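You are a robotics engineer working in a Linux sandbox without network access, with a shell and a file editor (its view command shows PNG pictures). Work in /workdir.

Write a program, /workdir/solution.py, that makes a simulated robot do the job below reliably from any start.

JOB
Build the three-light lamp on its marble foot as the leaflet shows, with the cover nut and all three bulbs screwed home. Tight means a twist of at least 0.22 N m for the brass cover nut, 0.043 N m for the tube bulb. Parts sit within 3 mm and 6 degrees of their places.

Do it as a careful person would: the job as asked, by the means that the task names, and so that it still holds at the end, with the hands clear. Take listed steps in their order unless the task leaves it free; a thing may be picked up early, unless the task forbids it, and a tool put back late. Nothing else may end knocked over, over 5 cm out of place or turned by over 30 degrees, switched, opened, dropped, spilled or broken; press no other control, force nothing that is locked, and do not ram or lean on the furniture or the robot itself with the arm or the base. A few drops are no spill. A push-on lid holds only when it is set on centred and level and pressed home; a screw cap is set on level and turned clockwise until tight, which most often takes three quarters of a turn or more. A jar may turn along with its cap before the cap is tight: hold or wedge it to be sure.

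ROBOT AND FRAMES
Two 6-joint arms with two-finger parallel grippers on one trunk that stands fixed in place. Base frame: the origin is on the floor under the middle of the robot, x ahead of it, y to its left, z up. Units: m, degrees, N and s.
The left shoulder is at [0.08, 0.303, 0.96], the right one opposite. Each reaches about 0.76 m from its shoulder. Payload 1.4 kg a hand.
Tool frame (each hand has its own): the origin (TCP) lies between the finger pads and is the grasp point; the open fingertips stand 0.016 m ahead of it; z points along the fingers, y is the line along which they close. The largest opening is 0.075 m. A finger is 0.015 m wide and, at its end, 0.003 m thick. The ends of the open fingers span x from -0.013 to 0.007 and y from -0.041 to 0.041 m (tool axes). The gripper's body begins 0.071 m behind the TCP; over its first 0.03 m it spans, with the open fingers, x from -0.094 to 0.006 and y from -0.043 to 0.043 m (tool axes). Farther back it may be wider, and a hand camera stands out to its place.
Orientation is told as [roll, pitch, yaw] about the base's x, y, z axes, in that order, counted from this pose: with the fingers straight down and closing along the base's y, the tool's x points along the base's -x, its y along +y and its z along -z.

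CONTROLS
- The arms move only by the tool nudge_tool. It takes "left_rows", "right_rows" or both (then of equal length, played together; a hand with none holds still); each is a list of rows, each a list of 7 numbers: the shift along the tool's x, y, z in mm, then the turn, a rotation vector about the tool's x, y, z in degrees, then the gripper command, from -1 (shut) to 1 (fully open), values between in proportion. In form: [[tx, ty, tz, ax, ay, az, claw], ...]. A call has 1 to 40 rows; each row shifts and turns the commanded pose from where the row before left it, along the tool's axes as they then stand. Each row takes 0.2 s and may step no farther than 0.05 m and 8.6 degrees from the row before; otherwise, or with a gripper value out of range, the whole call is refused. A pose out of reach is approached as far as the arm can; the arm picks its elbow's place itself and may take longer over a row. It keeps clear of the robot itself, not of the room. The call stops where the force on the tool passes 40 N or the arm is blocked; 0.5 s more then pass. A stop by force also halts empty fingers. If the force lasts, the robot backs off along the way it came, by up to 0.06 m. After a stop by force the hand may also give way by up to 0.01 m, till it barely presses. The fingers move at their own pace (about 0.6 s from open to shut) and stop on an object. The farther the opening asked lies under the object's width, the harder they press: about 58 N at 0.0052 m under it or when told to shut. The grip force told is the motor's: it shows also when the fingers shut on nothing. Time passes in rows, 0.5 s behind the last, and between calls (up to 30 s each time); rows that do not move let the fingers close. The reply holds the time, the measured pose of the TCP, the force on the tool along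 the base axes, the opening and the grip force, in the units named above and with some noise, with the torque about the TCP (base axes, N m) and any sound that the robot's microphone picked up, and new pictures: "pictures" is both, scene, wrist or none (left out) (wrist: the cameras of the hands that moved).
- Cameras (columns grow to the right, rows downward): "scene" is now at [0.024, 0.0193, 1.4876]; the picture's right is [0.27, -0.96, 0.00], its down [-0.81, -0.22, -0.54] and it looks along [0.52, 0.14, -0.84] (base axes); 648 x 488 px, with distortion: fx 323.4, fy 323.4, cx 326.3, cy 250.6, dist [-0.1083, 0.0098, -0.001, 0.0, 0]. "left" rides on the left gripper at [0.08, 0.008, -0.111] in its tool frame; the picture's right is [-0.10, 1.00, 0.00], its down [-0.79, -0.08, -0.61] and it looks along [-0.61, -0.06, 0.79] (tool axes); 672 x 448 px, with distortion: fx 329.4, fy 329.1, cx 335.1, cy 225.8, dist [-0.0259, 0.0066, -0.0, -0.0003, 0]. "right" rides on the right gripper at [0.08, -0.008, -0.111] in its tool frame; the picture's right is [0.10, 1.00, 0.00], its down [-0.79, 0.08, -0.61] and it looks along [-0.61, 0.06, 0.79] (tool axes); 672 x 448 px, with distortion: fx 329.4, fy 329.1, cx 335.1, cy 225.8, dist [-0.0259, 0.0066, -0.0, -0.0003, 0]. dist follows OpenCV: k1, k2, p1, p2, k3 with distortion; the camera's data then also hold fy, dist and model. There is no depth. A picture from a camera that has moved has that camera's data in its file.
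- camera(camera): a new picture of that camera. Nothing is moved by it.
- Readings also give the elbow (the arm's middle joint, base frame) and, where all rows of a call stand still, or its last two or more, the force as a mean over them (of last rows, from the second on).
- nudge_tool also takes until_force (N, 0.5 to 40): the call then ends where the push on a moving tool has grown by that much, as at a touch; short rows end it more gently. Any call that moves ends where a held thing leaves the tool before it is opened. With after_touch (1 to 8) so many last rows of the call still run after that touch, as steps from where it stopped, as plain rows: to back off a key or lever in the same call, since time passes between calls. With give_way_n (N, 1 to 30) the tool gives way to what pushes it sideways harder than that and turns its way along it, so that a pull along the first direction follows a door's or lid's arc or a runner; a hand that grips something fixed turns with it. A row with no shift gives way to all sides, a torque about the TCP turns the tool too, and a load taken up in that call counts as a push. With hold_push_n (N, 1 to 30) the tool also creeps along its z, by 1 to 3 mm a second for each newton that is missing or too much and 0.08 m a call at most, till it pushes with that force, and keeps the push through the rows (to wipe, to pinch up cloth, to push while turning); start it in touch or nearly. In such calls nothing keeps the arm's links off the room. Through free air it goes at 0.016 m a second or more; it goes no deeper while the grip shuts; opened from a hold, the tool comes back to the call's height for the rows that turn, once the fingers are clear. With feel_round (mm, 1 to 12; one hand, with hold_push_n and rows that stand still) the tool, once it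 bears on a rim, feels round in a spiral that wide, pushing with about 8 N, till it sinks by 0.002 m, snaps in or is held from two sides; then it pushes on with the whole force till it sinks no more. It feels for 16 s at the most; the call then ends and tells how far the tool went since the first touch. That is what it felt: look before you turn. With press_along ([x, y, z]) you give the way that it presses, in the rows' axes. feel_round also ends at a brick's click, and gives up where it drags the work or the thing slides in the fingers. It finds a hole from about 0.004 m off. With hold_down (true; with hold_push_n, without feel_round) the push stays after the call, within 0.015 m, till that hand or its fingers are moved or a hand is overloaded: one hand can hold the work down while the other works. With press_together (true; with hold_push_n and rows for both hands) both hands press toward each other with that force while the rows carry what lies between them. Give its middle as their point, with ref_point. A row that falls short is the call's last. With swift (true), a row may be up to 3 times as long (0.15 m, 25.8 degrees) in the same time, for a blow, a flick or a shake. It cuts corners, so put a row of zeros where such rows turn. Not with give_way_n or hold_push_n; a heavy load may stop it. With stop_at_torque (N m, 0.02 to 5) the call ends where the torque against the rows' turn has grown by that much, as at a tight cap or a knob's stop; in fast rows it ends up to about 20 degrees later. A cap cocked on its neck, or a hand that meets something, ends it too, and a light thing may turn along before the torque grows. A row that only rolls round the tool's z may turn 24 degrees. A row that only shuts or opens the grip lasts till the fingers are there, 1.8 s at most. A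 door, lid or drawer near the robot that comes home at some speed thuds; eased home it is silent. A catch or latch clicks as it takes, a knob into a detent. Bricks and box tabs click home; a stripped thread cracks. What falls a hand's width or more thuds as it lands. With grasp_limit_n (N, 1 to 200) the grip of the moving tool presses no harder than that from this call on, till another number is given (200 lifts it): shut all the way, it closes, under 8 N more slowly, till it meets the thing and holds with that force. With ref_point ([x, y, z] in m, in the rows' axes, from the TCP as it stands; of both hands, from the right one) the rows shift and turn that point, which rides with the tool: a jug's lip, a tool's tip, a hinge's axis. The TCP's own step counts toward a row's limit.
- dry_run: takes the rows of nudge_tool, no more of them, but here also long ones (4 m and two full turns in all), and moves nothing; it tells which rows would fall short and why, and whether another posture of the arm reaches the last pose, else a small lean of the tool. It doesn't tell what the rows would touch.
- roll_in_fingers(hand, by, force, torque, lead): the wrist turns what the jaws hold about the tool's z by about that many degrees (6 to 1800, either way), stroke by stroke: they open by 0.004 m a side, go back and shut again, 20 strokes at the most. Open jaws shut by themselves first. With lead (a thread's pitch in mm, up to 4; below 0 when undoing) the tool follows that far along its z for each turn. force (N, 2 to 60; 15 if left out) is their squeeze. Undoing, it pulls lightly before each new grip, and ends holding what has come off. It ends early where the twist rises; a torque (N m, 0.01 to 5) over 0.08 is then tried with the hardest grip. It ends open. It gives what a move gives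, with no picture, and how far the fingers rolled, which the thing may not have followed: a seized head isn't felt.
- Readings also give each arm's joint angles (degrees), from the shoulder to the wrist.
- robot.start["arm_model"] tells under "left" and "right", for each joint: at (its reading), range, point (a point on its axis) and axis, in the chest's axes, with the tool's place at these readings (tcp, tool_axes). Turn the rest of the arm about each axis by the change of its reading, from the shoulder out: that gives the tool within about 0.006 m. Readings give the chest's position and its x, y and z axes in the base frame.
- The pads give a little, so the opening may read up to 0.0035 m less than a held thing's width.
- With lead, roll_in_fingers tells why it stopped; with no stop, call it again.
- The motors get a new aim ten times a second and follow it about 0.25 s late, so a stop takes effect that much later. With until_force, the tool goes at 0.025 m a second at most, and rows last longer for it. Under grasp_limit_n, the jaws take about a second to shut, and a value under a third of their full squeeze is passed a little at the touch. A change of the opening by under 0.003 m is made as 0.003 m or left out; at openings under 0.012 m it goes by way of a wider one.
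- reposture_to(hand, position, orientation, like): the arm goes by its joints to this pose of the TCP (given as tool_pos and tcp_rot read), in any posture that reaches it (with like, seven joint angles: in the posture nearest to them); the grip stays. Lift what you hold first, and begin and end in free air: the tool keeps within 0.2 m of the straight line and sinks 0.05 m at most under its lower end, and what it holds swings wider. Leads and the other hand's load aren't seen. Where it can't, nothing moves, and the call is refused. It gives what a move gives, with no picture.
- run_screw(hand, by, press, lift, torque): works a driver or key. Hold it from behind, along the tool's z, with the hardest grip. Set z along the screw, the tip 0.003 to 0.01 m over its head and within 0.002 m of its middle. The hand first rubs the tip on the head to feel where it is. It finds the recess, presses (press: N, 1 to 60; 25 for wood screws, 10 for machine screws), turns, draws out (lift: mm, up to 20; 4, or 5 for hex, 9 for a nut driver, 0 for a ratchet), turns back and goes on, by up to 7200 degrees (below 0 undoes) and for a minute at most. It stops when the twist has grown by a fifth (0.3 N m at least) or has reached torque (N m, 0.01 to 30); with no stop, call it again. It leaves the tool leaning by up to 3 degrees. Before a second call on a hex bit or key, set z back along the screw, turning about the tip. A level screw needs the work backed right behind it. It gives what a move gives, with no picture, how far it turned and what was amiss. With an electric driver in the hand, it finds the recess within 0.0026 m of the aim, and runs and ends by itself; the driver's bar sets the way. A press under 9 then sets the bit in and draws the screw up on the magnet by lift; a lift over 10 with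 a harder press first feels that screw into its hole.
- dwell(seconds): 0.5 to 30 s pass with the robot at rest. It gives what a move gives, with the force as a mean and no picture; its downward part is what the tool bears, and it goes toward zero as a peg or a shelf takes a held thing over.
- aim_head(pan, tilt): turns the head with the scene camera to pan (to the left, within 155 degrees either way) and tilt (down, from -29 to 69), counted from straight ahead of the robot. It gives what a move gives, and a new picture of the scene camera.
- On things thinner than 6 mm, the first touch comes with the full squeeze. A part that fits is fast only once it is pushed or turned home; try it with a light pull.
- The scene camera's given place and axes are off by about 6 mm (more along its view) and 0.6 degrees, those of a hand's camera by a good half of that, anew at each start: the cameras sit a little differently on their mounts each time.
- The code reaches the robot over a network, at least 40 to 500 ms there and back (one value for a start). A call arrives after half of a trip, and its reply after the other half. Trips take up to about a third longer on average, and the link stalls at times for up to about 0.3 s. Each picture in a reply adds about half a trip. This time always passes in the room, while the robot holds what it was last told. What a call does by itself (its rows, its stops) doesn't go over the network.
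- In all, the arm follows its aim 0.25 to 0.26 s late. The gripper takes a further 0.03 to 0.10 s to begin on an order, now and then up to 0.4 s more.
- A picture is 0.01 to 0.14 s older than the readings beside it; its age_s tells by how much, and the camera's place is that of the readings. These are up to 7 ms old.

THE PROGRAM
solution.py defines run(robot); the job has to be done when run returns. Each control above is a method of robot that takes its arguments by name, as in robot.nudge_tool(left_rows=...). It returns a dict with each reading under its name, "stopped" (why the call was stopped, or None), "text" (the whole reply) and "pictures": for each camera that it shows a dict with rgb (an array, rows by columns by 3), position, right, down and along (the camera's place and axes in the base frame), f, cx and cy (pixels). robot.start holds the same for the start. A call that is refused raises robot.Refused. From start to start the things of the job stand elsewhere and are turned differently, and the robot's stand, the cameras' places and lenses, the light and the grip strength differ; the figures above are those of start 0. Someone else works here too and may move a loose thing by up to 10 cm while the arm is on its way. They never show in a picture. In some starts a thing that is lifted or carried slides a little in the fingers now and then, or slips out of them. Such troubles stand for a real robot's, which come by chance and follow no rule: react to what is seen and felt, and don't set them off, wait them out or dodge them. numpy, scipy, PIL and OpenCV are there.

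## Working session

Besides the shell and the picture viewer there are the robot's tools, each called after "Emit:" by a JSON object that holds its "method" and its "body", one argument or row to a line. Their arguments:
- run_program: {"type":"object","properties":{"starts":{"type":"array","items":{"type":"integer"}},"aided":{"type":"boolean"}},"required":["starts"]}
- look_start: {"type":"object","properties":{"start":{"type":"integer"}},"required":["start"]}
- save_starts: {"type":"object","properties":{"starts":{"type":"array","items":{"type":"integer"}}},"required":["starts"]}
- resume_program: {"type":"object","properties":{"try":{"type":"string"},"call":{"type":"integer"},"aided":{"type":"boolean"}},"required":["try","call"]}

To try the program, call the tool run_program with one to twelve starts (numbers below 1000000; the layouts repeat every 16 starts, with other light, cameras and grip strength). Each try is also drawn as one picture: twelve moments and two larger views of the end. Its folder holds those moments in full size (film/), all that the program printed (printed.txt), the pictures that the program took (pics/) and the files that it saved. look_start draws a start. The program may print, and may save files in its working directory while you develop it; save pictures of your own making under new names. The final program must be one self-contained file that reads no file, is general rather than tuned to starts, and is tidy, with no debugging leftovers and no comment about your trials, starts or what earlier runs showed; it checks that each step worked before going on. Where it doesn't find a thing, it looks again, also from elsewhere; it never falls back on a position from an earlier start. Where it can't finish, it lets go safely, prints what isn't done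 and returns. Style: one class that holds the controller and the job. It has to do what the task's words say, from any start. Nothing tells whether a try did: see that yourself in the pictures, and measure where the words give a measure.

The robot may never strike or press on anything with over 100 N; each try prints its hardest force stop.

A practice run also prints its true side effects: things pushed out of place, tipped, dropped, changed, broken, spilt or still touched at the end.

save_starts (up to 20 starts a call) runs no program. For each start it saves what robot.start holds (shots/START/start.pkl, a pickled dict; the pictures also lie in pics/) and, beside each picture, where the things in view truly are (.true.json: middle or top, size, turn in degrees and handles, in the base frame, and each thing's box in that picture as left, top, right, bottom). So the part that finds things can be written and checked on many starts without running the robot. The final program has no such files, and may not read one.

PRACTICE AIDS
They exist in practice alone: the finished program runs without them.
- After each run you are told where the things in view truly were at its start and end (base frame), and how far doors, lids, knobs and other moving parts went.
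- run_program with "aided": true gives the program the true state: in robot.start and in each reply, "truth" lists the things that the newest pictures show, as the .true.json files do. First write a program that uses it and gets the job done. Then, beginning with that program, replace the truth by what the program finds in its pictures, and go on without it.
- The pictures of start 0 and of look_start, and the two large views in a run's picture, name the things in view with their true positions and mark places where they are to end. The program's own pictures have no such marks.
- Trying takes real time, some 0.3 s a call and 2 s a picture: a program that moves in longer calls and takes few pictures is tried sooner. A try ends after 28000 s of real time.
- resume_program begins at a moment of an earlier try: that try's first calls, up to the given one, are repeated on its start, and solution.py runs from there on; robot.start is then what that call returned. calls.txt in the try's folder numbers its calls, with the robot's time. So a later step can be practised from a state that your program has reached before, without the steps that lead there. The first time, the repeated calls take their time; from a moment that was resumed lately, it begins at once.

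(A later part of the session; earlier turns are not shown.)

```bash
cd /workdir && cat src/a_head.py src/b1_shapes.py
```

```text
"""Builds the three-light lamp on its marble foot with two soft arms and their cameras.

Lengths are in metres and angles in radians, unless a table or a name says mm or degrees.
Poses are 4 x 4 matrices in the base frame.
"""
from types import SimpleNamespace as Record

import cv2
import numpy as np
from scipy import linalg, ndimage, sparse
from scipy.spatial import cKDTree
from scipy.spatial.transform import Rotation

MM, DEG = 1e-3, np.pi / 180
HANDS = ("left", "right")
SIDE = {"left": 1.0, "right": -1.0}
OTHER = {"left": "right", "right": "left"}
UP = np.array([0.0, 0.0, 1.0])


# ---------------------------------------------------------------- poses

def pose(at=(0, 0, 0), turn=(0, 0, 0)):
    """Pose(s) from a position and a rotation vector."""
    at, turn = np.broadcast_arrays(np.asarray(at, float), np.asarray(turn, float))
    T = np.zeros(at.shape[:-1] + (4, 4))
    T[..., :3, :3] = Rotation.from_rotvec(turn.reshape(-1, 3).copy()).as_matrix().reshape(at.shape + (3,))
    T[..., :3, 3], T[..., 3, 3] = at, 1
    return T


def upright(x, y, z, yaw=0.0):
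    return pose((x, y, z), (0, 0, yaw))


def inv(T):
    return np.linalg.inv(T)


def carry(T, points):
    """The points of a frame as seen from outside it."""
    return points @ np.swapaxes(T[..., :3, :3], -1, -2) + (T[..., None, :3, 3] if T.ndim > 2 else T[:3, 3])


def shifted(T, by):
    T = T.copy()
    T[..., :3, 3] += by
    return T


def turned(T, turn, about):
    """T after a turn, given in the base's axes, about a point."""
    return pose(about, turn) @ pose(-np.asarray(about)) @ T


def turn_between(A, B):
    """Rotation vector, in the base's axes, that takes A to B."""
    return Rotation.from_matrix(B[:3, :3] @ A[:3, :3].T).as_rotvec()


def yaw_of(T):
    return np.arctan2(T[1, 0], T[0, 0])


def lean_of(T):
    return np.arccos(np.clip(T[2, 2], -1, 1))


def wrap(angle, period=2 * np.pi):
    return (angle + period / 2) % period - period / 2


def norm(v):
    return np.linalg.norm(v, axis=-1)


def unit(v):
    return v / np.maximum(norm(v), 1e-12)[..., None]


def skew(v):
    return np.cross(np.eye(3), v[..., None, :])


FINGERS_DOWN = pose(turn=(0, np.pi, 0))


def tool_pose(at, heading, tilt):
    """Tool pose(s) that close level and point `tilt` from straight down towards `heading`."""
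    return (pose(at, np.multiply.outer(heading, UP)) @ pose(turn=np.multiply.outer(tilt, (0, -1, 0)))
            @ FINGERS_DOWN)


# ---------------------------------------------------------------- the arms

JOINT_RANGE = np.array([[-148, 173], [-88, 118], [18, 175], [-88, 88], [2, 178], [-118, 118]]) * DEG
JOINT_SAG = np.array([0, 0.05, 0.03, 0.35, 0.6, 0.6]) * DEG      # per N m
JOINT_PLAY = np.array([0.12, 0.06, 0.05, 0.08, 0.08, 0.1]) * DEG
MOUNT_DOUBT = np.r_[np.array([1.5, 0.6, 0.6, 3, 2, 2]) * DEG, [3 * MM] * 3, [0.35 * DEG] * 3, 0.3]
CHEST = np.array([0, 0, 0.96])


def shoulder(hand):
    return CHEST + (0.06, 0.3 * SIDE[hand], 0)


def forward(hand, q):
    """Tool pose(s), joint points and joint axes at the joint angles q."""
    s = SIDE[hand]
    points = shoulder(hand) + np.array([[0, 0, 0], [0.02, 0, 0], [0.02, 0, 0.264], [-0.04, 0, 0.509],
                                        [-0.04, 0, 0.583], [-0.04, 0, 0.583]])
    axes = np.array([[0, 0, -s], [0, 1, 0], [0, 1, 0], [0, 1, 0], [-s, 0, 0], [0, 1, 0]], float)
    links = pose(points, axes * q[..., None]) @ pose(-points)
    for j in range(1, 6):
        links[..., j, :, :] = links[..., j - 1, :, :] @ links[..., j, :, :]
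    tool = links[..., 5, :, :] @ pose(shoulder(hand) + (0.004, -0.1663 * s, 0.583), (s * np.pi / 2, 0, 0))
    return tool, carry(links, points[:, None])[..., 0, :], (links[..., :3, :3] @ axes[..., None])[..., 0]


def inverse(hand, T, offsets=0.0):
    """Joint angles (elbow up) for tool pose(s), and how far they keep from the joints' ends."""
    s, x, z = SIDE[hand], T[..., :3, 0], T[..., :3, 2]
    wrist = T[..., :3, 3] - 0.1663 * z - 0.044 * x - shoulder(hand)
    out = unit(wrist * (1, 1, 0))
    pitch = np.arctan2((z * out).sum(-1), z[..., 2])
    pitch = np.where(pitch < -np.pi / 2, pitch + 2 * np.pi, pitch)
    r = norm(wrist[..., :2]) - 0.02 - 0.074 * np.sin(pitch)
    h = wrist[..., 2] - 0.074 * np.cos(pitch)
    upper, fore = 0.264, np.hypot(0.06, 0.245)
    cos = (r * r + h * h - upper ** 2 - fore ** 2) / (2 * upper * fore)
    bend = np.arccos(np.clip(cos, -1, 1))
    q2 = np.arctan2(r, h) - np.arctan2(fore * np.sin(bend), upper + fore * np.cos(bend))
    q3 = bend + np.arctan2(0.06, 0.245)
    x0 = out * np.cos(pitch)[..., None] - UP * np.sin(pitch)[..., None]
    q = np.stack([-s * np.arctan2(out[..., 1], out[..., 0]), q2, q3, pitch - q2 - q3,
                  np.arccos(np.clip(-s * (z * np.cross(UP, out)).sum(-1), -1, 1)),
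                  -s * np.arctan2((np.cross(x0, x) * z).sum(-1), (x0 * x).sum(-1))], -1)
    room = np.minimum(q - offsets - JOINT_RANGE[:, 0], JOINT_RANGE[:, 1] - q + offsets).min(-1)
    return q, room - np.maximum(np.abs(cos) - 1, 0)


def joint_sag(hand, q):
    """How far each joint gives under the arm's own weight."""
    T, P, A = forward(hand, q)
    centres = np.array([P[0], (P[1] + P[2]) / 2, (P[2] + P[3]) / 2, (P[3] + P[4]) / 2,
                        P[4] + 0.02 * T[:3, 2], P[4] + 0.08 * T[:3, 2] + 0.01 * T[:3, 0]])
    weights = np.array([0, 12.2, 8.3, 4.5, 3.4, 7.4])
    return JOINT_SAG * [np.cross(weights[j:] @ (centres[j:] - P[j]), -UP) @ A[j] for j in range(6)]


def joint_error(hand, q, errors):
    """True minus read joint angles. errors: six joint offsets, the camera's seat (six), extra sag."""
    return errors[:6] + (1 + errors[12]) * joint_sag(hand, q)


def corrected(hand, q, errors, play=0.0):
    """The move that takes the hand from where it is read to where it truly is."""
    return forward(hand, q + joint_error(hand, q, errors) + play)[0] @ inv(forward(hand, q)[0])


# ---------------------------------------------------------------- cameras

def camera_pose(picture):
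    u, _, vt = np.linalg.svd(np.array([picture["right"], picture["down"], picture["along"]], float).T)
    T = pose(picture["position"])
    T[:3, :3] = u @ vt
    return T


def seated(camera, tool, seat):
    """A camera's pose after the error of its seat, which is given in the tool's axes."""
    axes = tool[:3, :3]
    return shifted(turned(camera, axes @ seat[3:6], camera[:3, 3]), axes @ seat[:3])


def project(view, points):
    """Pixels and depths of points."""
    local = (points - view.T[:3, 3]) @ view.T[:3, :3]
    xy = local[..., :2] / np.maximum(local[..., 2:], 1e-3)
    x, y, r2 = xy[..., 0], xy[..., 1], np.minimum((xy ** 2).sum(-1), 4.0)
    k1, k2, p1, p2, k3 = view.dist
    gain = 1 + r2 * (k1 + r2 * (k2 + r2 * k3))
    bent = np.stack([x * gain + 2 * p1 * x * y + p2 * (r2 + 2 * x * x),
                     y * gain + 2 * p2 * x * y + p1 * (r2 + 2 * y * y)], -1)
    return bent * view.K.diagonal()[:2] + view.K[:2, 2], local[..., 2]


def unproject(view, pixels):
    """Ideal image coordinates (x / z, y / z) of pixels."""
    return cv2.undistortPointsIter(np.float64(pixels).reshape(-1, 1, 2), view.K, view.dist, None, None,
                                   (3, 20, 1e-8)).reshape(-1, 2)


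def pixel_rates(T, focal, points):
    """How the pixels of points change as the points move: 2 x 3 for each."""
    axes = np.swapaxes(T[..., :3, :3], -1, -2)
    local = (axes @ (points - T[..., :3, 3])[..., None])[..., 0]
    depth = np.maximum(local[:, 2:], 0.02)
    return (axes[..., :2, :] - (local[:, :2] / depth)[..., None] * axes[..., 2:, :]) * (focal / depth)[..., None]


def feature_tracks(views):
    """Features that several views share: view index, point index and ideal image coordinates."""
    sift = cv2.SIFT_create(1500, contrastThreshold=0.015, enable_precise_upscale=True)
    spots, marks = [], []
    for view in views:
        grey = (255 * (cv2.cvtColor(view.rgb, cv2.COLOR_RGB2GRAY) / 255) ** 0.7).astype(np.uint8)
        keys, mark = sift.detectAndCompute(grey, cv2.erode(view.open, np.ones((25, 25), np.uint8)))
        spots.append(unproject(view, [key.pt for key in keys]))
        marks.append(np.sqrt(mark / mark.sum(1, keepdims=True)))
    first = np.cumsum([0] + [len(s) for s in spots])
    links = []
    for a in range(len(views)):
        for b in range(a):
            alike = marks[a] @ marks[b].T
            best = np.argpartition(-alike, 1, axis=1)[:, :2]
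            gap = 1 - np.take_along_axis(alike, best, 1)
            i = np.flatnonzero((gap[:, 0] < 0.6 * gap[:, 1]) & (alike.argmax(0)[best[:, 0]] == np.arange(len(best))))
            if len(i) >= 16:
                fits = cv2.findEssentialMat(spots[a][i], spots[b][best[i, 0]], np.eye(3),
                                            cv2.USAC_ACCURATE, 0.999, 0.0025)[1]
                if fits is not None and fits.sum() >= 14:
                    i = i[fits.ravel() > 0]
                    links.append(np.c_[first[a] + i, first[b] + best[i, 0]])
    links = np.vstack(links)
    graph = sparse.coo_matrix((np.ones(len(links)), links.T), shape=(first[-1],) * 2)
    track = sparse.csgraph.connected_components(graph, directed=False)[1]
    owner = np.repeat(np.arange(len(views)), np.diff(first))
    count = np.bincount(track)
    good = ((count >= 3) & (np.bincount(np.unique(np.c_[track, owner], axis=0)[:, 0]) == count))[track]
    return owner[good], np.unique(track[good], return_inverse=True)[1], np.vstack(spots)[good]


def bundle_adjust(views):
    """Finds each arm's errors from what its camera saw, and sets the views' poses.

    Returns the errors by hand, their doubt, and the points in the room that were found on the way."""
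    owner, point, seen = feature_tracks(views)
    count, size = point.max() + 1, len(MOUNT_DOUBT)
    doubt = np.concatenate([MOUNT_DOUBT] * 2 + [JOINT_PLAY] * len(views))
    values = np.zeros(len(doubt))

    def cameras():
        rates = np.zeros((len(views), 6, len(values)))
        for i, view in enumerate(views):
            own = slice(2 * size + 6 * i, 2 * size + 6 * i + 6)
            k = HANDS.index(view.hand) * size
            errors = values[k:k + size]
            move = corrected(view.hand, view.q, errors, values[own])
            view.tool = move @ view.read
            view.T = seated(move @ view.given, view.tool, errors[6:12])
            _, P, A = forward(view.hand, view.q + errors[:6])
            joints = np.c_[np.cross(A, view.T[:3, 3] - P), A].T
            rates[i, :, own] = rates[i, :, k:k + 6] = joints
            rates[i, :, k + 6:k + 12] = np.kron(np.eye(2), view.tool[:3, :3])
            rates[i, :, k + 12] = joints @ joint_sag(view.hand, view.q)
        return np.array([v.T for v in views])[owner], rates.reshape(-1, len(values))

    def summed(index, terms, length):
        total = np.zeros((length,) + terms.shape[1:])
        np.add.at(total, index, terms)
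        return total

    T, _ = cameras()
    rays = unit((T[:, :3, :3] @ np.c_[seen, np.ones(len(seen))][..., None])[..., 0])
    guess = np.zeros((count, 3))
    guess[point] = T[:, :3, 3] + 0.5 * rays
    across = np.eye(3) - rays[:, :, None] * rays[:, None, :]
    X = np.linalg.solve(summed(point, across, count) + 1e-4 * np.eye(3),
                        summed(point, across @ T[:, :3, 3:], count) + 1e-4 * guess[..., None])[..., 0]
    behind = point[((X[point] - T[:, :3, 3]) * rays).sum(1) < 0.08]
    X[behind] = guess[behind]
    rows, columns = np.broadcast_arrays(6 * owner[:, None, None] + np.arange(6)[:, None],
                                        3 * point[:, None, None] + np.arange(3))
    for step in range(24):
        T, rates = cameras()
        arm = X[point] - T[:, :3, 3]
        local = (arm[:, None] @ T[:, :3, :3])[:, 0]
        miss = 330 * (local[:, :2] / np.maximum(local[:, 2:], 0.02) - seen)
        root = np.sqrt((local[:, 2] > 0.03) / (1 + (norm(miss) / max(0.6, 40 * 0.7 ** step)) ** 2)) / 0.4
        by_point = pixel_rates(T, 330, X[point]) * root[:, None, None]
        by_view = np.concatenate([-by_point, by_point @ skew(arm)], 2)
        Jp, Jv, r = by_point.transpose(0, 2, 1), by_view.transpose(0, 2, 1), (miss * root[:, None])[..., None]
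        spread = np.linalg.inv(summed(point, Jp @ by_point, count) + 3 * np.eye(3))
        V = sparse.bsr_matrix((spread, np.arange(count), np.arange(count + 1))).tocsr()
        W = sparse.csr_matrix(((Jv @ by_point).ravel(), (rows.ravel(), columns.ravel())),
                              shape=(6 * len(views), 3 * count))
        S = (sparse.block_diag(list(summed(owner, Jv @ by_view, len(views)))) - W @ V @ W.T).toarray()
        pull = summed(point, Jp @ r, count).ravel()
        slope = summed(owner, Jv @ r, len(views)).ravel() - W @ (V @ pull)
        H = rates.T @ S @ rates + np.diag(doubt ** -2.0)
        change = -np.linalg.solve(H, rates.T @ slope + values / doubt ** 2)
        values += change
        X -= (V @ (pull + W.T @ (rates @ change))).reshape(-1, 3)
    cameras()
    sure = (np.bincount(point, norm(miss) > 1) == 0) & (np.trace(spread, axis1=1, axis2=2) < (4 * MM) ** 2)
    left = np.sqrt(np.linalg.inv(H).diagonal())
    return ({hand: values[k * size:(k + 1) * size] for k, hand in enumerate(HANDS)},
            {hand: left[k * size:(k + 1) * size] for k, hand in enumerate(HANDS)}, X[sure])


# ---------------------------------------------------------------- shapes

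BRASS, RED, BLUE, WHITE, BLACK, WOOD, BARE, STEEL = range(8)


class Shape:
    """A skin of four-cornered facets, from lofts: (rings of corners in mm, paint)."""

    def __init__(self, *lofts, spacing=2.0, blank=lambda x, y, z: False):
        self.lofts, corners, facets, edges, paints = lofts, [], [], [], []
        for rings, paint in lofts:
            n, m = rings.shape[:2]
            v = sum(map(len, corners)) + np.arange(n * m).reshape(n, m)
            f = sum(map(len, facets)) + np.arange((n - 1) * m).reshape(n - 1, m)
            w = np.roll(v, -1, 1)
            corners.append(rings.reshape(-1, 3) * MM)
            facets.append(np.stack([v[:-1], w[:-1], w[1:], v[1:]], -1).reshape(-1, 4))
            edges += [np.stack([v[1:-1], w[1:-1], f[:-1], f[1:]], -1).reshape(-1, 4),
                      np.stack([v[1:], v[:-1], np.roll(f, 1, 1), f], -1).reshape(-1, 4)]
            paints.append(np.full(f.size, paint))
        self.corners, edges = np.vstack(corners), np.vstack(edges)
        self.facets, self.paints = self.corners[np.vstack(facets)], np.concatenate(paints)
        areas = np.cross(self.facets[:, 2] - self.facets[:, 0], self.facets[:, 3] - self.facets[:, 1]) / 2
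        self.normals, self.areas = unit(areas), norm(areas)
        lengths = norm(self.corners[edges[:, 1]] - self.corners[edges[:, 0]])
        counts = np.ceil(lengths / (spacing * MM) - 1e-3).astype(int)
        which = np.repeat(np.arange(len(edges)), counts)
        self.edges = edges[which]
        self.share = (np.arange(len(which)) - (np.cumsum(counts) - counts)[which] + 0.5) / counts[which]
        start, end = self.corners[self.edges[:, 0]], self.corners[self.edges[:, 1]]
        self.spots, self.along = start + self.share[:, None] * (end - start), unit(end - start)
        self.lengths = (lengths / np.maximum(counts, 1))[which]
        self.sides = self.normals[self.edges[:, 2:]]
        self.crease = (((self.sides[:, 0] * self.sides[:, 1]).sum(1) < np.cos(50 * DEG))
                       & ~np.asarray(blank(*self.spots.T / MM)))
        self.middle = (self.corners.min(0) + self.corners.max(0)) / 2
        self.centre = self.areas @ self.facets.mean(1) / self.areas.sum()
        self.radius = norm(self.corners - self.middle).max()
        self.skin = thinned(self.spots, 5 * MM)

    def lofts_at(self, T):
        return [(carry(T, rings * MM) / MM, paint) for rings, paint in self.lofts]


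def thinned(points, cell):
    return points[np.unique(np.floor(points / cell), axis=0, return_index=True)[1]]


def lathe(paint, profile, sides=32, at=(0, 0, 0)):
    """A turned body. The profile is r, z, r, z ... from the bottom's middle round the outside."""
    r, z = np.reshape(profile, (-1, 2)).T[..., None]
    angle = np.arange(sides) * 2 * np.pi / sides
    r = r * (1 + (np.pi / sides) ** 2 / 6)
    return np.stack(np.broadcast_arrays(r * np.cos(angle), r * np.sin(angle), z), -1) + at, paint


def stack(paint, outlines, heights):
    """A body through level outlines, closed at both ends."""
    rings = [np.c_[outline, np.full(len(outline), z)] for outline, z in zip(outlines, heights)]
    return np.array([rings[0] * 0 + rings[0].mean(0), *rings, rings[-1] * 0 + rings[-1].mean(0)]), paint


def oblong(x0, x1, y0, y1):
    return np.array([[x0, y0], [x1, y0], [x1, y1], [x0, y1]], float)


def spun(loft, angle):
    return carry(upright(0, 0, 0, angle), loft[0]), loft[1]


def hub_shape(rim=29.0, floor=6.5, top=17.2, slot=8.2, flare=9.7, boss=9.0, boss_top=20.2, pin_top=21.3):
    def sector(half):
        angle = np.linspace(np.arcsin(half / rim), 120 * DEG - np.arcsin(half / rim), 9)
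        return np.vstack([(half / np.sqrt(3), half), rim * np.c_[np.cos(angle), np.sin(angle)]])

    third = [(stack(BRASS, [sector(slot), sector(slot), sector(flare)], [floor, top - 2.5, top])[0][1:], BRASS),
             lathe(STEEL, [2.9, floor, 2.9, pin_top - 2.5, 1.3, pin_top, 0, pin_top], 12, (PIN / MM, 0, 0))]
    plate = lathe(BRASS, [0, 0, rim, 0, rim, floor, boss, floor, boss, boss_top, 4, boss_top, 4, 0], 36)
    return Shape(plate, *[spun(loft, k * 120 * DEG) for loft in third for k in range(3)],
                 blank=lambda x, y, z: (abs(z - floor) < 0.1) & (np.cos(3 * np.arctan2(y, x)) < 0.6))


def arm_shape(base=14.4, seat=25.0, tube=9.65, inner=-83.3, outer=-60.2, half=7.55, high=13.9, neck=5.8):
    x, z = np.linspace(outer, 1 - base, 11), 7 + 12.2 * np.sin(np.linspace(0, np.pi, 11)) ** 1.5
    slope = np.arctan(np.gradient(z, x))[:, None]
    c, s = neck * np.cos(np.arange(12) * 30 * DEG), neck * np.sin(np.arange(12) * 30 * DEG)
    bow = np.stack(np.broadcast_arrays(x[:, None] - s * np.sin(slope), c, z[:, None] + s * np.cos(slope)), -1)
    return Shape(lathe(BLACK, [0, 0, base, 0, base, seat, tube, seat, tube, seat + 0.1]),
                 lathe(BRASS, [tube, seat, tube, 78.5, tube - 1.2, 80, 7.45, 80, 7.45, 60]),
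                 stack(BLACK, [oblong(inner, outer, -half, half)] * 2, [0, high]), (bow, BLACK),
                 lathe(BLACK, [3.1, high, 3.1, high + 0.1, 0, high + 0.1], 12, (-EYE / MM, 0, 0)))


def finger_shape(side):
    z, x, inner, outer = np.array([[-76, -94, 3, 25], [-53, -80, 3, 25], [-32, -45, 1.5, 17.5], [-10, -26, 0, 8],
                                   [0, -17, 0, 6], [15, -4, 0, 3]]).T
    y = np.sort([side * inner, side * outer], 0)
    return Shape(stack(BLACK, [oblong(x[k], 7, *y[:, k]) for k in range(6)], z))


PIN, EYE = 19.8 * MM, 74.9 * MM        # hub's middle to a pin; an arm's tube to its eye
HOLES = (-52, 0, 52)                   # mm along the block
FINGERS = {side: finger_shape(side) for side in (1, -1)}
PALM = Shape(stack(BLACK, [oblong(-94, 8, -43, 43)] * 2, [-105, -62]))
SHAPES = {
    "foot": Shape(lathe(WHITE, [0, 0, 68, 0, 68, 13.7, 61.5, 18, 0, 18], 48),
                  lathe(BRASS, [3.6, 18, 3.6, 115.5, 2.4, 118, 0, 118], 16), spacing=3),
    "column": Shape(lathe(RED, [0, 0, 24, 0, 24, 4.7, 15.2, 9.9, 20.5, 17, 22.8, 25, 21.4, 30, 17.3, 38, 12.4, 46.1,
                                20.6, 53, 20.6, 58, 4.2, 58, 4.2, 40])),
    "hub": hub_shape(),
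    "arm": arm_shape(),
    "nut": Shape(lathe(BRASS, [0, 0, 27, 0, 27, 2.1, 12, 6.3, 12, 19.1, 13.85, 22.8, 13.95, 28.8, 12.3, 34, 9.1, 38.2,
                               4.8, 41, 0, 41.9])),
    "cup": Shape(lathe(BRASS, [12.5, 0, 23, 0, 25.5, 10.6, 22.9, 10.6, 20.9, 2.6, 10.1, 2.6, 12.5, 0])),
    "sleeve": Shape(lathe(WHITE, [0, 0, 13.45, 0, 13.45, 37, 18.95, 37, 18.95, 40, 13.4, 40, 13.4, 48.2, 12.2, 50,
                                  9.9, 50, 9.9, 20])),
    "bulb": Shape(lathe(STEEL, [0, 0, 4.1, 0, 6.5, 2.8, 6.5, 13.9, 0, 13.9], 24),
                  lathe(WHITE, [0, 13.9, 9, 13.9, 12, 21.4, 12, 47, 9.55, 54.2, 4.1, 57.6, 0, 57.7], 24)),
    "shade": Shape(lathe(BLUE, [46.5, 0, 48, 0, 27.8, 69, 26.7, 69.6], 40),
                   lathe(WHITE, [26.7, 69.6, 26.7, 69.7, 23.7, 69.7, 23.7, 60], 40), spacing=3),
    "block": Shape(stack(WOOD, [oblong(-80, 80, -22, 22)] * 2, [0, 18]),
                   *[lathe(WOOD, [7.2, 18, 7.2, 18.1, 0, 18.1], 16, (x, 0, 0)) for x in HOLES], spacing=3),
}


def hand_shapes(tool, opening):
    return [(PALM, tool)] + [(FINGERS[s], tool @ pose((0, s * opening / 2, 0))) for s in (1, -1)]
```

```bash
cd /workdir && cat src/b2_fit.py src/b3_find.py
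```

```text
# ---------------------------------------------------------------- fitting shapes to pictures

def prepare(view):
    """Adds to a view its tones (light and two colour differences) and a map of its edges' directions."""
    r, g, b = np.moveaxis(np.sqrt((view.rgb.astype(np.float32) + 6) / 261), -1, 0)
    view.tones = np.dstack([cv2.GaussianBlur((r + 2 * g + b) / 4, (0, 0), 0.6),
                            cv2.GaussianBlur(np.dstack([r - g, 0.6 * (b - g)]), (0, 0), 0.9)])
    gx, gy = (cv2.Scharr(view.tones, cv2.CV_32F, *d, scale=1 / 32) for d in ((1, 0), (0, 1)))
    xx, xy, yy = (gx * gx).sum(-1), (gx * gy).sum(-1), (gy * gy).sum(-1)
    view.grain = max(float(np.sqrt(np.percentile(xx + yy, 30))), 0.002)
    view.ridges = np.dstack([xx - yy, 2 * xy]) / (xx + yy + (3 * view.grain) ** 2)[..., None]
    view.soft_ridges = cv2.GaussianBlur(view.ridges, (0, 0), 0.9)
    return view


def painted(view, things):
    """Which pixels the things, given as (shape, pose), cover."""
    mask = np.zeros(view.rgb.shape[:2], np.uint8)
    for shape, T in things:
        pixels, depth = project(view, carry(T, shape.facets.reshape(-1, 3)))
        for facet in np.int32(pixels.reshape(-1, 4, 2)[depth.reshape(-1, 4).min(1) > 0.01]):
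            cv2.fillConvexPoly(mask, facet, 1)
    return mask


def sample(image, pixels):
    flat = np.float32(pixels).reshape(-1, pixels.shape[-2], 2)
    found = [cv2.remap(image, flat[k:k + 30000], None, cv2.INTER_LINEAR) for k in range(0, len(flat), 30000)]
    return np.concatenate(found).reshape(pixels.shape[:-1] + image.shape[2:])


def in_picture(view, pixels, depth):
    size = np.array(view.rgb.shape[1::-1])
    return (depth > 0.03) & (np.abs(pixels - size / 2) < size / 2 - 4).all(-1)


def hidden(eye, points, things):
    """Which points lie behind one of the things, given as (shape, pose)."""
    covered = np.zeros(len(points), bool)
    for shape, T in things:
        local = carry(inv(T), np.vstack([eye, points]))
        rays, middle = local[1:] - local[0], shape.middle - local[0]
        near = np.flatnonzero(~covered & (norm(np.cross(unit(rays), middle)) < shape.radius))
        if len(near):
            facets = shape.facets - local[0]
            offset = (facets.mean(1) * shape.normals).sum(1)
            facets, planes = facets[offset < -1e-6], (shape.normals / np.minimum(offset, -1e-6)[:, None])[offset < -1e-6]
            walls = np.cross(facets, np.roll(facets, -1, 1))
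            hit = np.float32(rays[near] - 1.5 * MM * unit(rays[near])) @ np.float32(planes.T) > 1
            for k in range(4):
                hit &= np.float32(rays[near]) @ np.float32(walls[:, k].T) <= 0
            covered[near] = hit.any(1)
    return covered


def outline(view, shape, T, others=(), most=300):
    """Spots on the shape's edges that show in the view, and the pixels of edge that each stands for."""
    eye = carry(inv(T), view.T[:3, 3])
    facing = (shape.sides @ (eye - shape.spots)[..., None])[..., 0] > 0
    spots = np.flatnonzero((facing[:, 0] != facing[:, 1]) | (shape.crease & facing[:, 0]))
    points = carry(T, shape.spots[spots])
    pixels, depth = project(view, points)
    run = project(view, points + shape.along[spots] @ T[:3, :3].T * shape.lengths[spots, None])[0] - pixels
    keep = np.flatnonzero(in_picture(view, pixels, depth) & (norm(run) > 0.2))
    stride = max(1.0, len(keep) / (2 * most))
    keep = keep[np.arange(0, len(keep) - 0.5, stride).astype(int)]
    keep = keep[~hidden(view.T[:3, 3], points[keep], [*view.hands, *others, (shape, T)])]
    return Record(spots=spots[keep], points=shape.spots[spots[keep]], weights=stride * norm(run[keep]),
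                  normals=unit(run[keep]) @ [[0, 1], [-1, 0]])


def agreement(ridges, line, pixels):
    """How well an outline at these pixels lies on a picture's edges: the sum over its length, each pixel up to 1."""
    x, y = line.normals.T
    found = sample(ridges, pixels)
    return found.reshape(found.shape[:-2] + (-1,)) @ np.float32(np.c_[x * x - y * y, 2 * x * y] * line.weights[:, None]).ravel()


def freedom(about, shifts=(), turns=()):
    """The ways a thing may have moved, one a row: shifts, and turns about a point, each of its likely size."""
    return np.array([np.r_[s, 0, 0, 0] for s in shifts] + [np.r_[np.cross(about, t), t] for t in turns])


def screwed(twist):
    motion = np.zeros((4, 4))
    motion[:3, :3], motion[:3, 3] = skew(twist[3:]), twist[:3]
    return linalg.expm(motion)


def edge_misses(view, line, T, reach):
    """How far along its normal each spot of an outline finds an edge, and how clearly."""
    steps = np.arange(-np.ceil(2 * reach) - 1, np.ceil(2 * reach) + 1.1, 0.5)
    pixels = project(view, carry(T, line.points))[0][:, None] + steps[:, None] * line.normals[:, None]
    across = line.normals[:, None] @ [[0, 1], [-1, 0]]
    tones = sum(sample(view.tones, pixels + k * across) for k in (-1, 0, 1)) / 3
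    slope = norm(tones[:, 2:] - tones[:, :-2])
    peak = (slope[:, 1:-1] >= slope[:, :-2]) & (slope[:, 1:-1] > slope[:, 2:])
    merit = peak * np.sqrt(slope[:, 1:-1]) * np.exp(-0.5 * (steps[2:-2] / reach) ** 2)
    best, rows = merit.argmax(1) + 1, np.arange(len(merit))
    a, b, c = (slope[rows, best + k] for k in (-1, 0, 1))
    misses = steps[best + 1] + np.clip(0.25 * (a - c) / np.minimum(a - 2 * b + c, -1e-9), -0.5, 0.5)
    return misses, peak.any(1) * b * b / (b * b + (4 * view.grain) ** 2)


def fit(views, shape, T, free, others=(), start=None, reach=2.5):
    """Moves a shape from T, in the ways that are free, till it lies on the edges in the views.

    Returns its pose, the freedom that is left, the share of its outline found and that outline's length."""
    amounts = np.zeros(len(free)) if start is None else np.array(start, float)
    for step in range(9):
        now = screwed(amounts @ free) @ T
        if step % 3 == 0:
            lines = [(view, line) for view in views if len((line := outline(view, shape, now, others)).points)]
        H, pull, width = np.eye(len(free)), -amounts, max(1.0, reach * 0.8 ** step)
        for view, line in lines:
            points = carry(now, line.points)
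            rates = (line.normals[:, None] @ pixel_rates(view.T, view.K[0, 0], points))[:, 0]
            rates = np.c_[rates, np.cross(points, rates)] @ free.T
            misses, clear = edge_misses(view, line, now, width)
            weights = 0.5 * line.weights * clear / (1 + (1.6 * misses / width) ** 2) ** 2
            H, pull = H + rates.T @ (weights[:, None] * rates), pull + rates.T @ (weights * misses)
        amounts = amounts + np.linalg.solve(H, pull)
    now, length = screwed(amounts @ free) @ T, sum(line.weights.sum() for _, line in lines)
    found = sum(agreement(view.ridges, line, project(view, carry(now, line.points))[0]) for view, line in lines)
    return Record(T=now, free=np.linalg.solve(np.linalg.cholesky(H), free), amounts=amounts,
                  share=float(found / max(length, 1)), length=length)


def search(views, shape, T, free, others=(), span=2.5, tries=3):
    """Like fit, but first scans the three freedoms that show most, out to `span` times their likely size."""
    lines = [(view, line) for view in views if len((line := outline(view, shape, T, others, 50)).points)]
    if not lines:
        return Record(T=T, free=free, amounts=np.zeros(len(free)), share=0.0, length=0.0)
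    rates = []
    for view, line in lines:
        points = carry(T, line.points)
        rates.append(pixel_rates(view.T, view.K[0, 0], points) @ (free[:, :3].T - skew(points) @ free[:, 3:].T))
    across = np.vstack([(line.normals[:, None] @ rate)[:, 0] for (_, line), rate in zip(lines, rates)])
    _, sizes, ways = np.linalg.svd(across / np.sqrt(len(across)))
    steps = [int(min(span * size / 1.2, most)) for size, most in zip(sizes, (16, 12, 4))]
    grid = np.stack(np.meshgrid(*[np.arange(-n, n + 1) * span / max(n, 1) for n in steps], indexing="ij"), -1)
    amounts = grid @ ways[:len(steps)]
    merit = sum(agreement(view.soft_ridges, line, np.float32(project(view, carry(T, line.points))[0])
                          + np.tensordot(np.float32(amounts), np.float32(rate), (-1, -1)))
                for (view, line), rate in zip(lines, rates))
    merit = merit / sum(line.weights.sum() for _, line in lines) - 0.008 * (grid ** 2).sum(-1)
    peaks = np.argwhere((merit == ndimage.maximum_filter(merit, 3)) & (merit >= min(0.6 * merit.max() - 0.03, merit.max())))
    peaks = sorted(map(tuple, peaks), key=lambda peak: -merit[peak])[:tries]
    return max((fit(views, shape, T, free, others, amounts[peak]) for peak in peaks),
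               key=lambda found: found.share - 0.006 * found.amounts @ found.amounts)


# ---------------------------------------------------------------- finding things on the table

TABLE = 0.74
CELL = 5 * MM
MAP = np.stack(np.meshgrid(np.arange(0.12, 0.76, CELL), np.arange(-0.58, 0.92, CELL), indexing="ij"), -1)
COUNTS = {"foot": 1, "block": 1, "column": 1, "hub": 1, "nut": 1, "arm": 3, "cup": 3, "sleeve": 3, "shade": 3,
          "bulb": 3}
SYMMETRY = {"hub": 120 * DEG, "arm": 360 * DEG, "block": 180 * DEG}
LYING = pose((0, 0, 0), (0, np.pi / 2, 0))


def grounded(kind, T):
    """T at the height at which the thing rests on the table, or an upright bulb in a hole of the block."""
    raised = 4 * MM * (kind == "bulb" and T[2, 2] > 0.9)
    return shifted(T, (TABLE + raised - carry(T, SHAPES[kind].corners)[:, 2].min()) * UP)


def resting(kind, attitude):
    """The pose of a thing that rests in this attitude with its middle over the origin."""
    return grounded(kind, shifted(attitude, -carry(attitude, SHAPES[kind].middle)))


def usual_rests(kind):
    return [resting(kind, LYING if kind == "bulb" else np.eye(4))]


def all_rests(kind):
    """Also the attitudes in which a thing may lie after a fall: those that keep its weight lowest."""
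    if kind in ("bulb", "foot", "block"):
        return usual_rests(kind)
    shape = SHAPES[kind]
    pitch, spin = np.meshgrid(np.arange(30, 181, 2), np.arange(0, 360, 6) if kind == "arm" else [0], indexing="ij")
    attitudes = pose(turn=np.multiply.outer(pitch * DEG, (0, 1, 0))) @ pose(turn=np.multiply.outer(spin * DEG, UP))
    height = -(attitudes[..., 2, :3] @ (shape.corners - shape.centre).T).min(-1)
    low = np.argwhere(height == ndimage.minimum_filter(height, (21, 9), mode=("nearest", "wrap")))
    return usual_rests(kind) + [resting(kind, attitudes[i, j]) for i, j in low
                                if i > 0 and (pitch[i, j] < 180 or kind != "arm")]


def hues(view):
    r, g, b = np.moveaxis(np.log(cv2.GaussianBlur(view.rgb, (0, 0), 1.2).astype(np.float32) + 10), -1, 0)
    return np.dstack([r - g, b - g, g])


def table_hue(views):
    """The commonest colour where the table must be."""
    cells = MAP[36:80:2, 76:220:2].reshape(-1, 2)
    found = []
    for view in views:
        pixels, depth = project(view, np.c_[cells, np.full(len(cells), TABLE)])
        found.append(sample(hues(view), pixels)[in_picture(view, pixels, depth) & (sample(view.open, pixels) > 0)])
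    found = np.vstack(found)
    counts, us, vs = np.histogram2d(found[:, 0], found[:, 1], np.arange(-0.4, 0.4, 0.01))
    i, j = np.unravel_index(ndimage.gaussian_filter(counts, 1).argmax(), counts.shape)
    return np.median(found[norm(found[:, :2] - (us[i] + 0.005, vs[j] + 0.005)) < 0.03], 0)


def paint_odds(view, bare):
    """For each pixel, how well it suits each paint. `bare` is the table's colour in this camera."""
    u, v, light = np.moveaxis(hues(view) - np.float32(bare), -1, 0)

    def over(value, soft):
        return np.clip(0.5 + value / (2 * soft), 0, 1)

    pale = over(u - 0.032, 0.012) * over(0.2 - u, 0.03)
    return np.dstack([over(-v - 0.9 * u - 0.1 - 0.1 * over(0.3 - light, 0.2), 0.06) * over(u - 0.03, 0.02),
                      over(u + v - 0.25, 0.1) * over(u - 0.2, 0.06),
                      over(v - u - 0.35, 0.12),
                      pale * over(v + 0.25, 0.05) * over(light + 0.55, 0.25),
                      np.maximum(pale * over(v - 0.01, 0.02) * over(-0.15 - light, 0.2), over(-1.6 - light, 0.25)),
                      over(u - 0.1, 0.02) * over(0.2 - u, 0.03) * over(v + 0.15, 0.05) * over(light + 0.1, 0.3),
                      over(0.034 - abs(u), 0.012) * over(0.09 - abs(v), 0.03) * over(light + 1.8, 0.2)])


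def votes(views, bare, layers):
    """For each cell over the table, layer by layer, the mean of what the views show there."""
    points = np.float32(np.concatenate(np.broadcast_arrays(MAP[None], np.array(layers)[:, None, None, None]), -1)[..., :3])
    total, weight = np.zeros(points.shape[:3] + (7,), np.float32), np.zeros(points.shape[:3], np.float32)
    for view in views:
        pixels, depth = project(view, points[0])
        near = (norm(points[0] - view.T[:3, 3]) < 0.6) & (depth > 0) & (np.abs(pixels - (336, 224)) < 480).all(-1)
        if near.any():
            pixels, depth = project(view, points[:, near])
            share = in_picture(view, pixels, depth) * sample(view.open, pixels) / norm(points[:, near] - view.T[:3, 3]) ** 3
            odds = paint_odds(view, bare[view.hand])
            total[:, near] += np.concatenate([sample(odds[..., :4].copy(), pixels), sample(odds[..., 4:].copy(), pixels)],
                                             -1) * share[..., None]
            weight[:, near] += share
    return total / (weight[..., None] + 2)


def bare_table(views, bare):
    """The cells of the map in which the table's top shows."""
    labels = ndimage.label(ndimage.binary_opening(votes(views, bare, [TABLE])[0, ..., BARE] > 0.4))[0]
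    return labels == 1 + np.bincount(labels[labels > 0], minlength=2)[1:].argmax()


def distance_to(cells):
    return ndimage.distance_transform_edt(~cells) * CELL


def work_region(top):
    """The open part of the table with all that stands in it or at its rim."""
    filled = ndimage.binary_fill_holes(distance_to(top) <= 0.025)
    return distance_to(distance_to(~filled) > 0.07) < 0.095


def hull_of(cells):
    hull = np.zeros(MAP.shape[:2], np.uint8)
    return cv2.fillConvexPoly(hull, cv2.convexHull(np.int32(cells[:, ::-1])), 1) > 0


def footprint(shape, T):
    """The cells of the map that a thing covers."""
    cells = np.zeros(MAP.shape[:2], np.uint8)
    for facet in np.int32(np.round((carry(T, shape.facets)[..., 1::-1] - MAP[0, 0, ::-1]) / CELL)):
        cv2.fillConvexPoly(cells, facet, 1)
    return cells > 0


def colour_guesses(volume, region, kind, rest, most):
    """The poses at which a thing best suits the colours seen, and stands out from what is round it."""
    shape = SHAPES[kind]
    shown = shape.areas * (shape.paints != STEEL) * (shape.normals[:, 2] > 0.5 if kind == "block" else 1)
    picks = np.searchsorted(np.cumsum(shown), (np.arange(40) + 0.5) / 40 * shown.sum())
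    a, b = (np.arange(40) * np.array([[0.618], [0.414]]) + 0.5) % 1
    probes = (np.array([a * b, (1 - a) * b, (1 - a) * (1 - b), a * (1 - b)]).T[:, None] @ shape.facets[picks])[:, 0]
    shell = probes + 11 * MM * shape.normals[picks]
    if kind == "block":
        shell = probes * (1, 1, 0) / np.abs(probes[:, :2] / (0.09, 0.032)).max(1)[:, None] + probes * UP
    outside = cKDTree(shape.spots).query(shell)[0] > 8 * MM
    turn = SYMMETRY.get(kind, 0) * (kind != "hub") if abs(rest[2, 2]) > 0.99 else 2 * np.pi
    poses = pose(turn=np.outer(np.arange(0, max(turn, 1e-6), 10 * DEG), UP)) @ rest

    def mean(points, paints):
        cells = np.round((points - (0, 0, TABLE + CELL / 2)) / CELL).astype(int)
        found = [volume[paint, min(max(k, 0), volume.shape[1] - 1), 24 + i:, 24 + j:][:MAP.shape[0], :MAP.shape[1]]
                 for (i, j, k), paint in zip(cells, paints) if k >= -1]
        return sum(found) / len(found)

    merits = np.array([mean(carry(T, probes - 2 * MM * shape.normals[picks]), shape.paints[picks])
                       - mean(carry(T, shell[outside]), shape.paints[picks][outside]) for T in poses])
    merit = merits.max(0) * region
    peaks = np.argwhere((merit == ndimage.maximum_filter(merit, 5)) & (merit > 0.06))
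    peaks = sorted(map(tuple, peaks), key=lambda peak: -merit[peak])[:most]
    return [(shifted(poses[merits[:, i, j].argmax()], (*MAP[i, j], 0)), merit[i, j]) for i, j in peaks]


def best_views(views, shape, T, count, others=()):
    middle = carry(T, shape.middle)
    near = sorted([view for view in views if in_picture(view, *project(view, middle))],
                  key=lambda view: norm(view.T[:3, 3] - middle))[:2 * count + 1]
    return sorted(near, key=lambda view: -outline(view, shape, T, others, 40).weights.sum())[:count]


def is_round(kind, T):
    """Whether a thing looks the same however it is turned about the vertical."""
    return kind not in SYMMETRY and abs(T[2, 2]) > 0.98


def locate(views, kind, T, shift, others=(), lift=1.5 * MM, any_yaw=False):
    """Fits a thing that rests near T."""
    shape = SHAPES[kind]
    middle = carry(T, 35 * MM * UP if kind == "bulb" else shape.middle)
    free = freedom(middle, np.diag([shift, shift, lift]), [] if is_round(kind, T) else [(8 if any_yaw else 5) * DEG * UP])
    yaws = {"hub": np.arange(0, 120, 24), "bulb": [0, 180]}.get(kind, [0]) if any_yaw and not is_round(kind, T) else [0]
    return max((search(views, shape, turned(T, yaw * DEG * UP, middle), free, others, tries=1 + 2 * (len(yaws) < 3))
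                for yaw in yaws), key=lambda found: found.share)


def find_things(views, bare, region, wanted, known, rests):
    """Finds up to the wanted number of each kind in a region of the map, away from the known (shape, pose) pairs."""
    volume = np.moveaxis(votes(views, bare, TABLE + CELL * (np.arange(16) + 0.5)), -1, 0)
    taken = []
    for shape, T in known:
        cells, heights = footprint(shape, T), carry(T, shape.corners)[:, 2] - TABLE
        if heights.min() < 0.01:
            volume[:, :int(heights.max() / CELL) + 1, cells] = 0
            taken += [cells] * (shape is not SHAPES["block"])
    region = region & ~np.any([np.zeros_like(region), *taken], 0)
    volume = np.pad(volume, ((0, 0), (0, 0), (24, 24), (24, 24)))
    guesses = []
    for kind, count in wanted.items():
        starts = [start for rest in rests(kind) for start in colour_guesses(volume, region, kind, rest, 2 * count + 4)]
        if kind == "bulb":
            starts += [(grounded(kind, T @ pose((x * MM, 0, 0))), 0.5)
                       for shape, T in known if shape is SHAPES["block"] for x in HOLES]
        for T, colour in starts:
            found = locate(best_views(views, SHAPES[kind], T, 3, known), kind, T, 3 * MM, known, any_yaw=True)
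            guesses.append(Record(kind=kind, T=found.T, share=found.share, colour=colour,
                                  merit=(found.share + 0.3 * min(colour, 0.5)) * min(1, found.length / 150)))
    things = []
    for guess in sorted(guesses, key=lambda g: -g.merit):
        if guess.merit > 0.55 and sum(t.kind == guess.kind for t in things) < wanted[guess.kind]:
            cells = footprint(SHAPES[guess.kind], guess.T)
            if guess.kind == "block" or all((cells & c).sum() <= 0.25 * min(cells.sum(), c.sum()) for c in taken):
                things.append(guess)
                taken += [cells] * (guess.kind != "block")
    return things, guesses


def levelling(things):
    """The move that takes the plane on which the things stand to the table's height."""
    feet = np.array([t.T[:3, 3] for t in things if t.kind != "bulb"]) - (0.4, 0.2, TABLE)
    rates, weights = np.c_[np.ones(len(feet)), feet[:, :2]], np.ones(len(feet))
    for _ in range(5):
        plane = np.linalg.solve(rates.T @ (weights[:, None] * rates) + np.diag([0.01, 0.005, 0.005]),
                                rates.T @ (weights * feet[:, 2]))
        weights = 1 / (1 + ((rates @ plane - feet[:, 2]) / MM) ** 2)
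    return turned(pose((0, 0, -plane[0])), (-plane[2], plane[1], 0), (0.4, 0.2, TABLE))


def clutter(free, top):
    """Points on all that may stand where the table's top doesn't show: the farther in, the higher it may be."""
    cells = np.argwhere(top)
    depth = np.minimum(distance_to(free), distance_to(~hull_of(np.vstack([cells, cells + (80, 12)]))) - 2 * CELL)
    height = np.clip(3 * depth + 40 * depth ** 2, 0, 0.3) * (depth > 0)
    levels = np.arange(CELL, 0.3, CELL)
    solid = height[..., None] >= levels
    i, j, k = np.nonzero(solid & ~ndimage.binary_erosion(np.pad(solid, ((0, 0), (0, 0), (0, 1))), border_value=1)[..., :-1])
    return thinned(np.c_[MAP[i, j], TABLE + levels[k]], 8 * MM)
```

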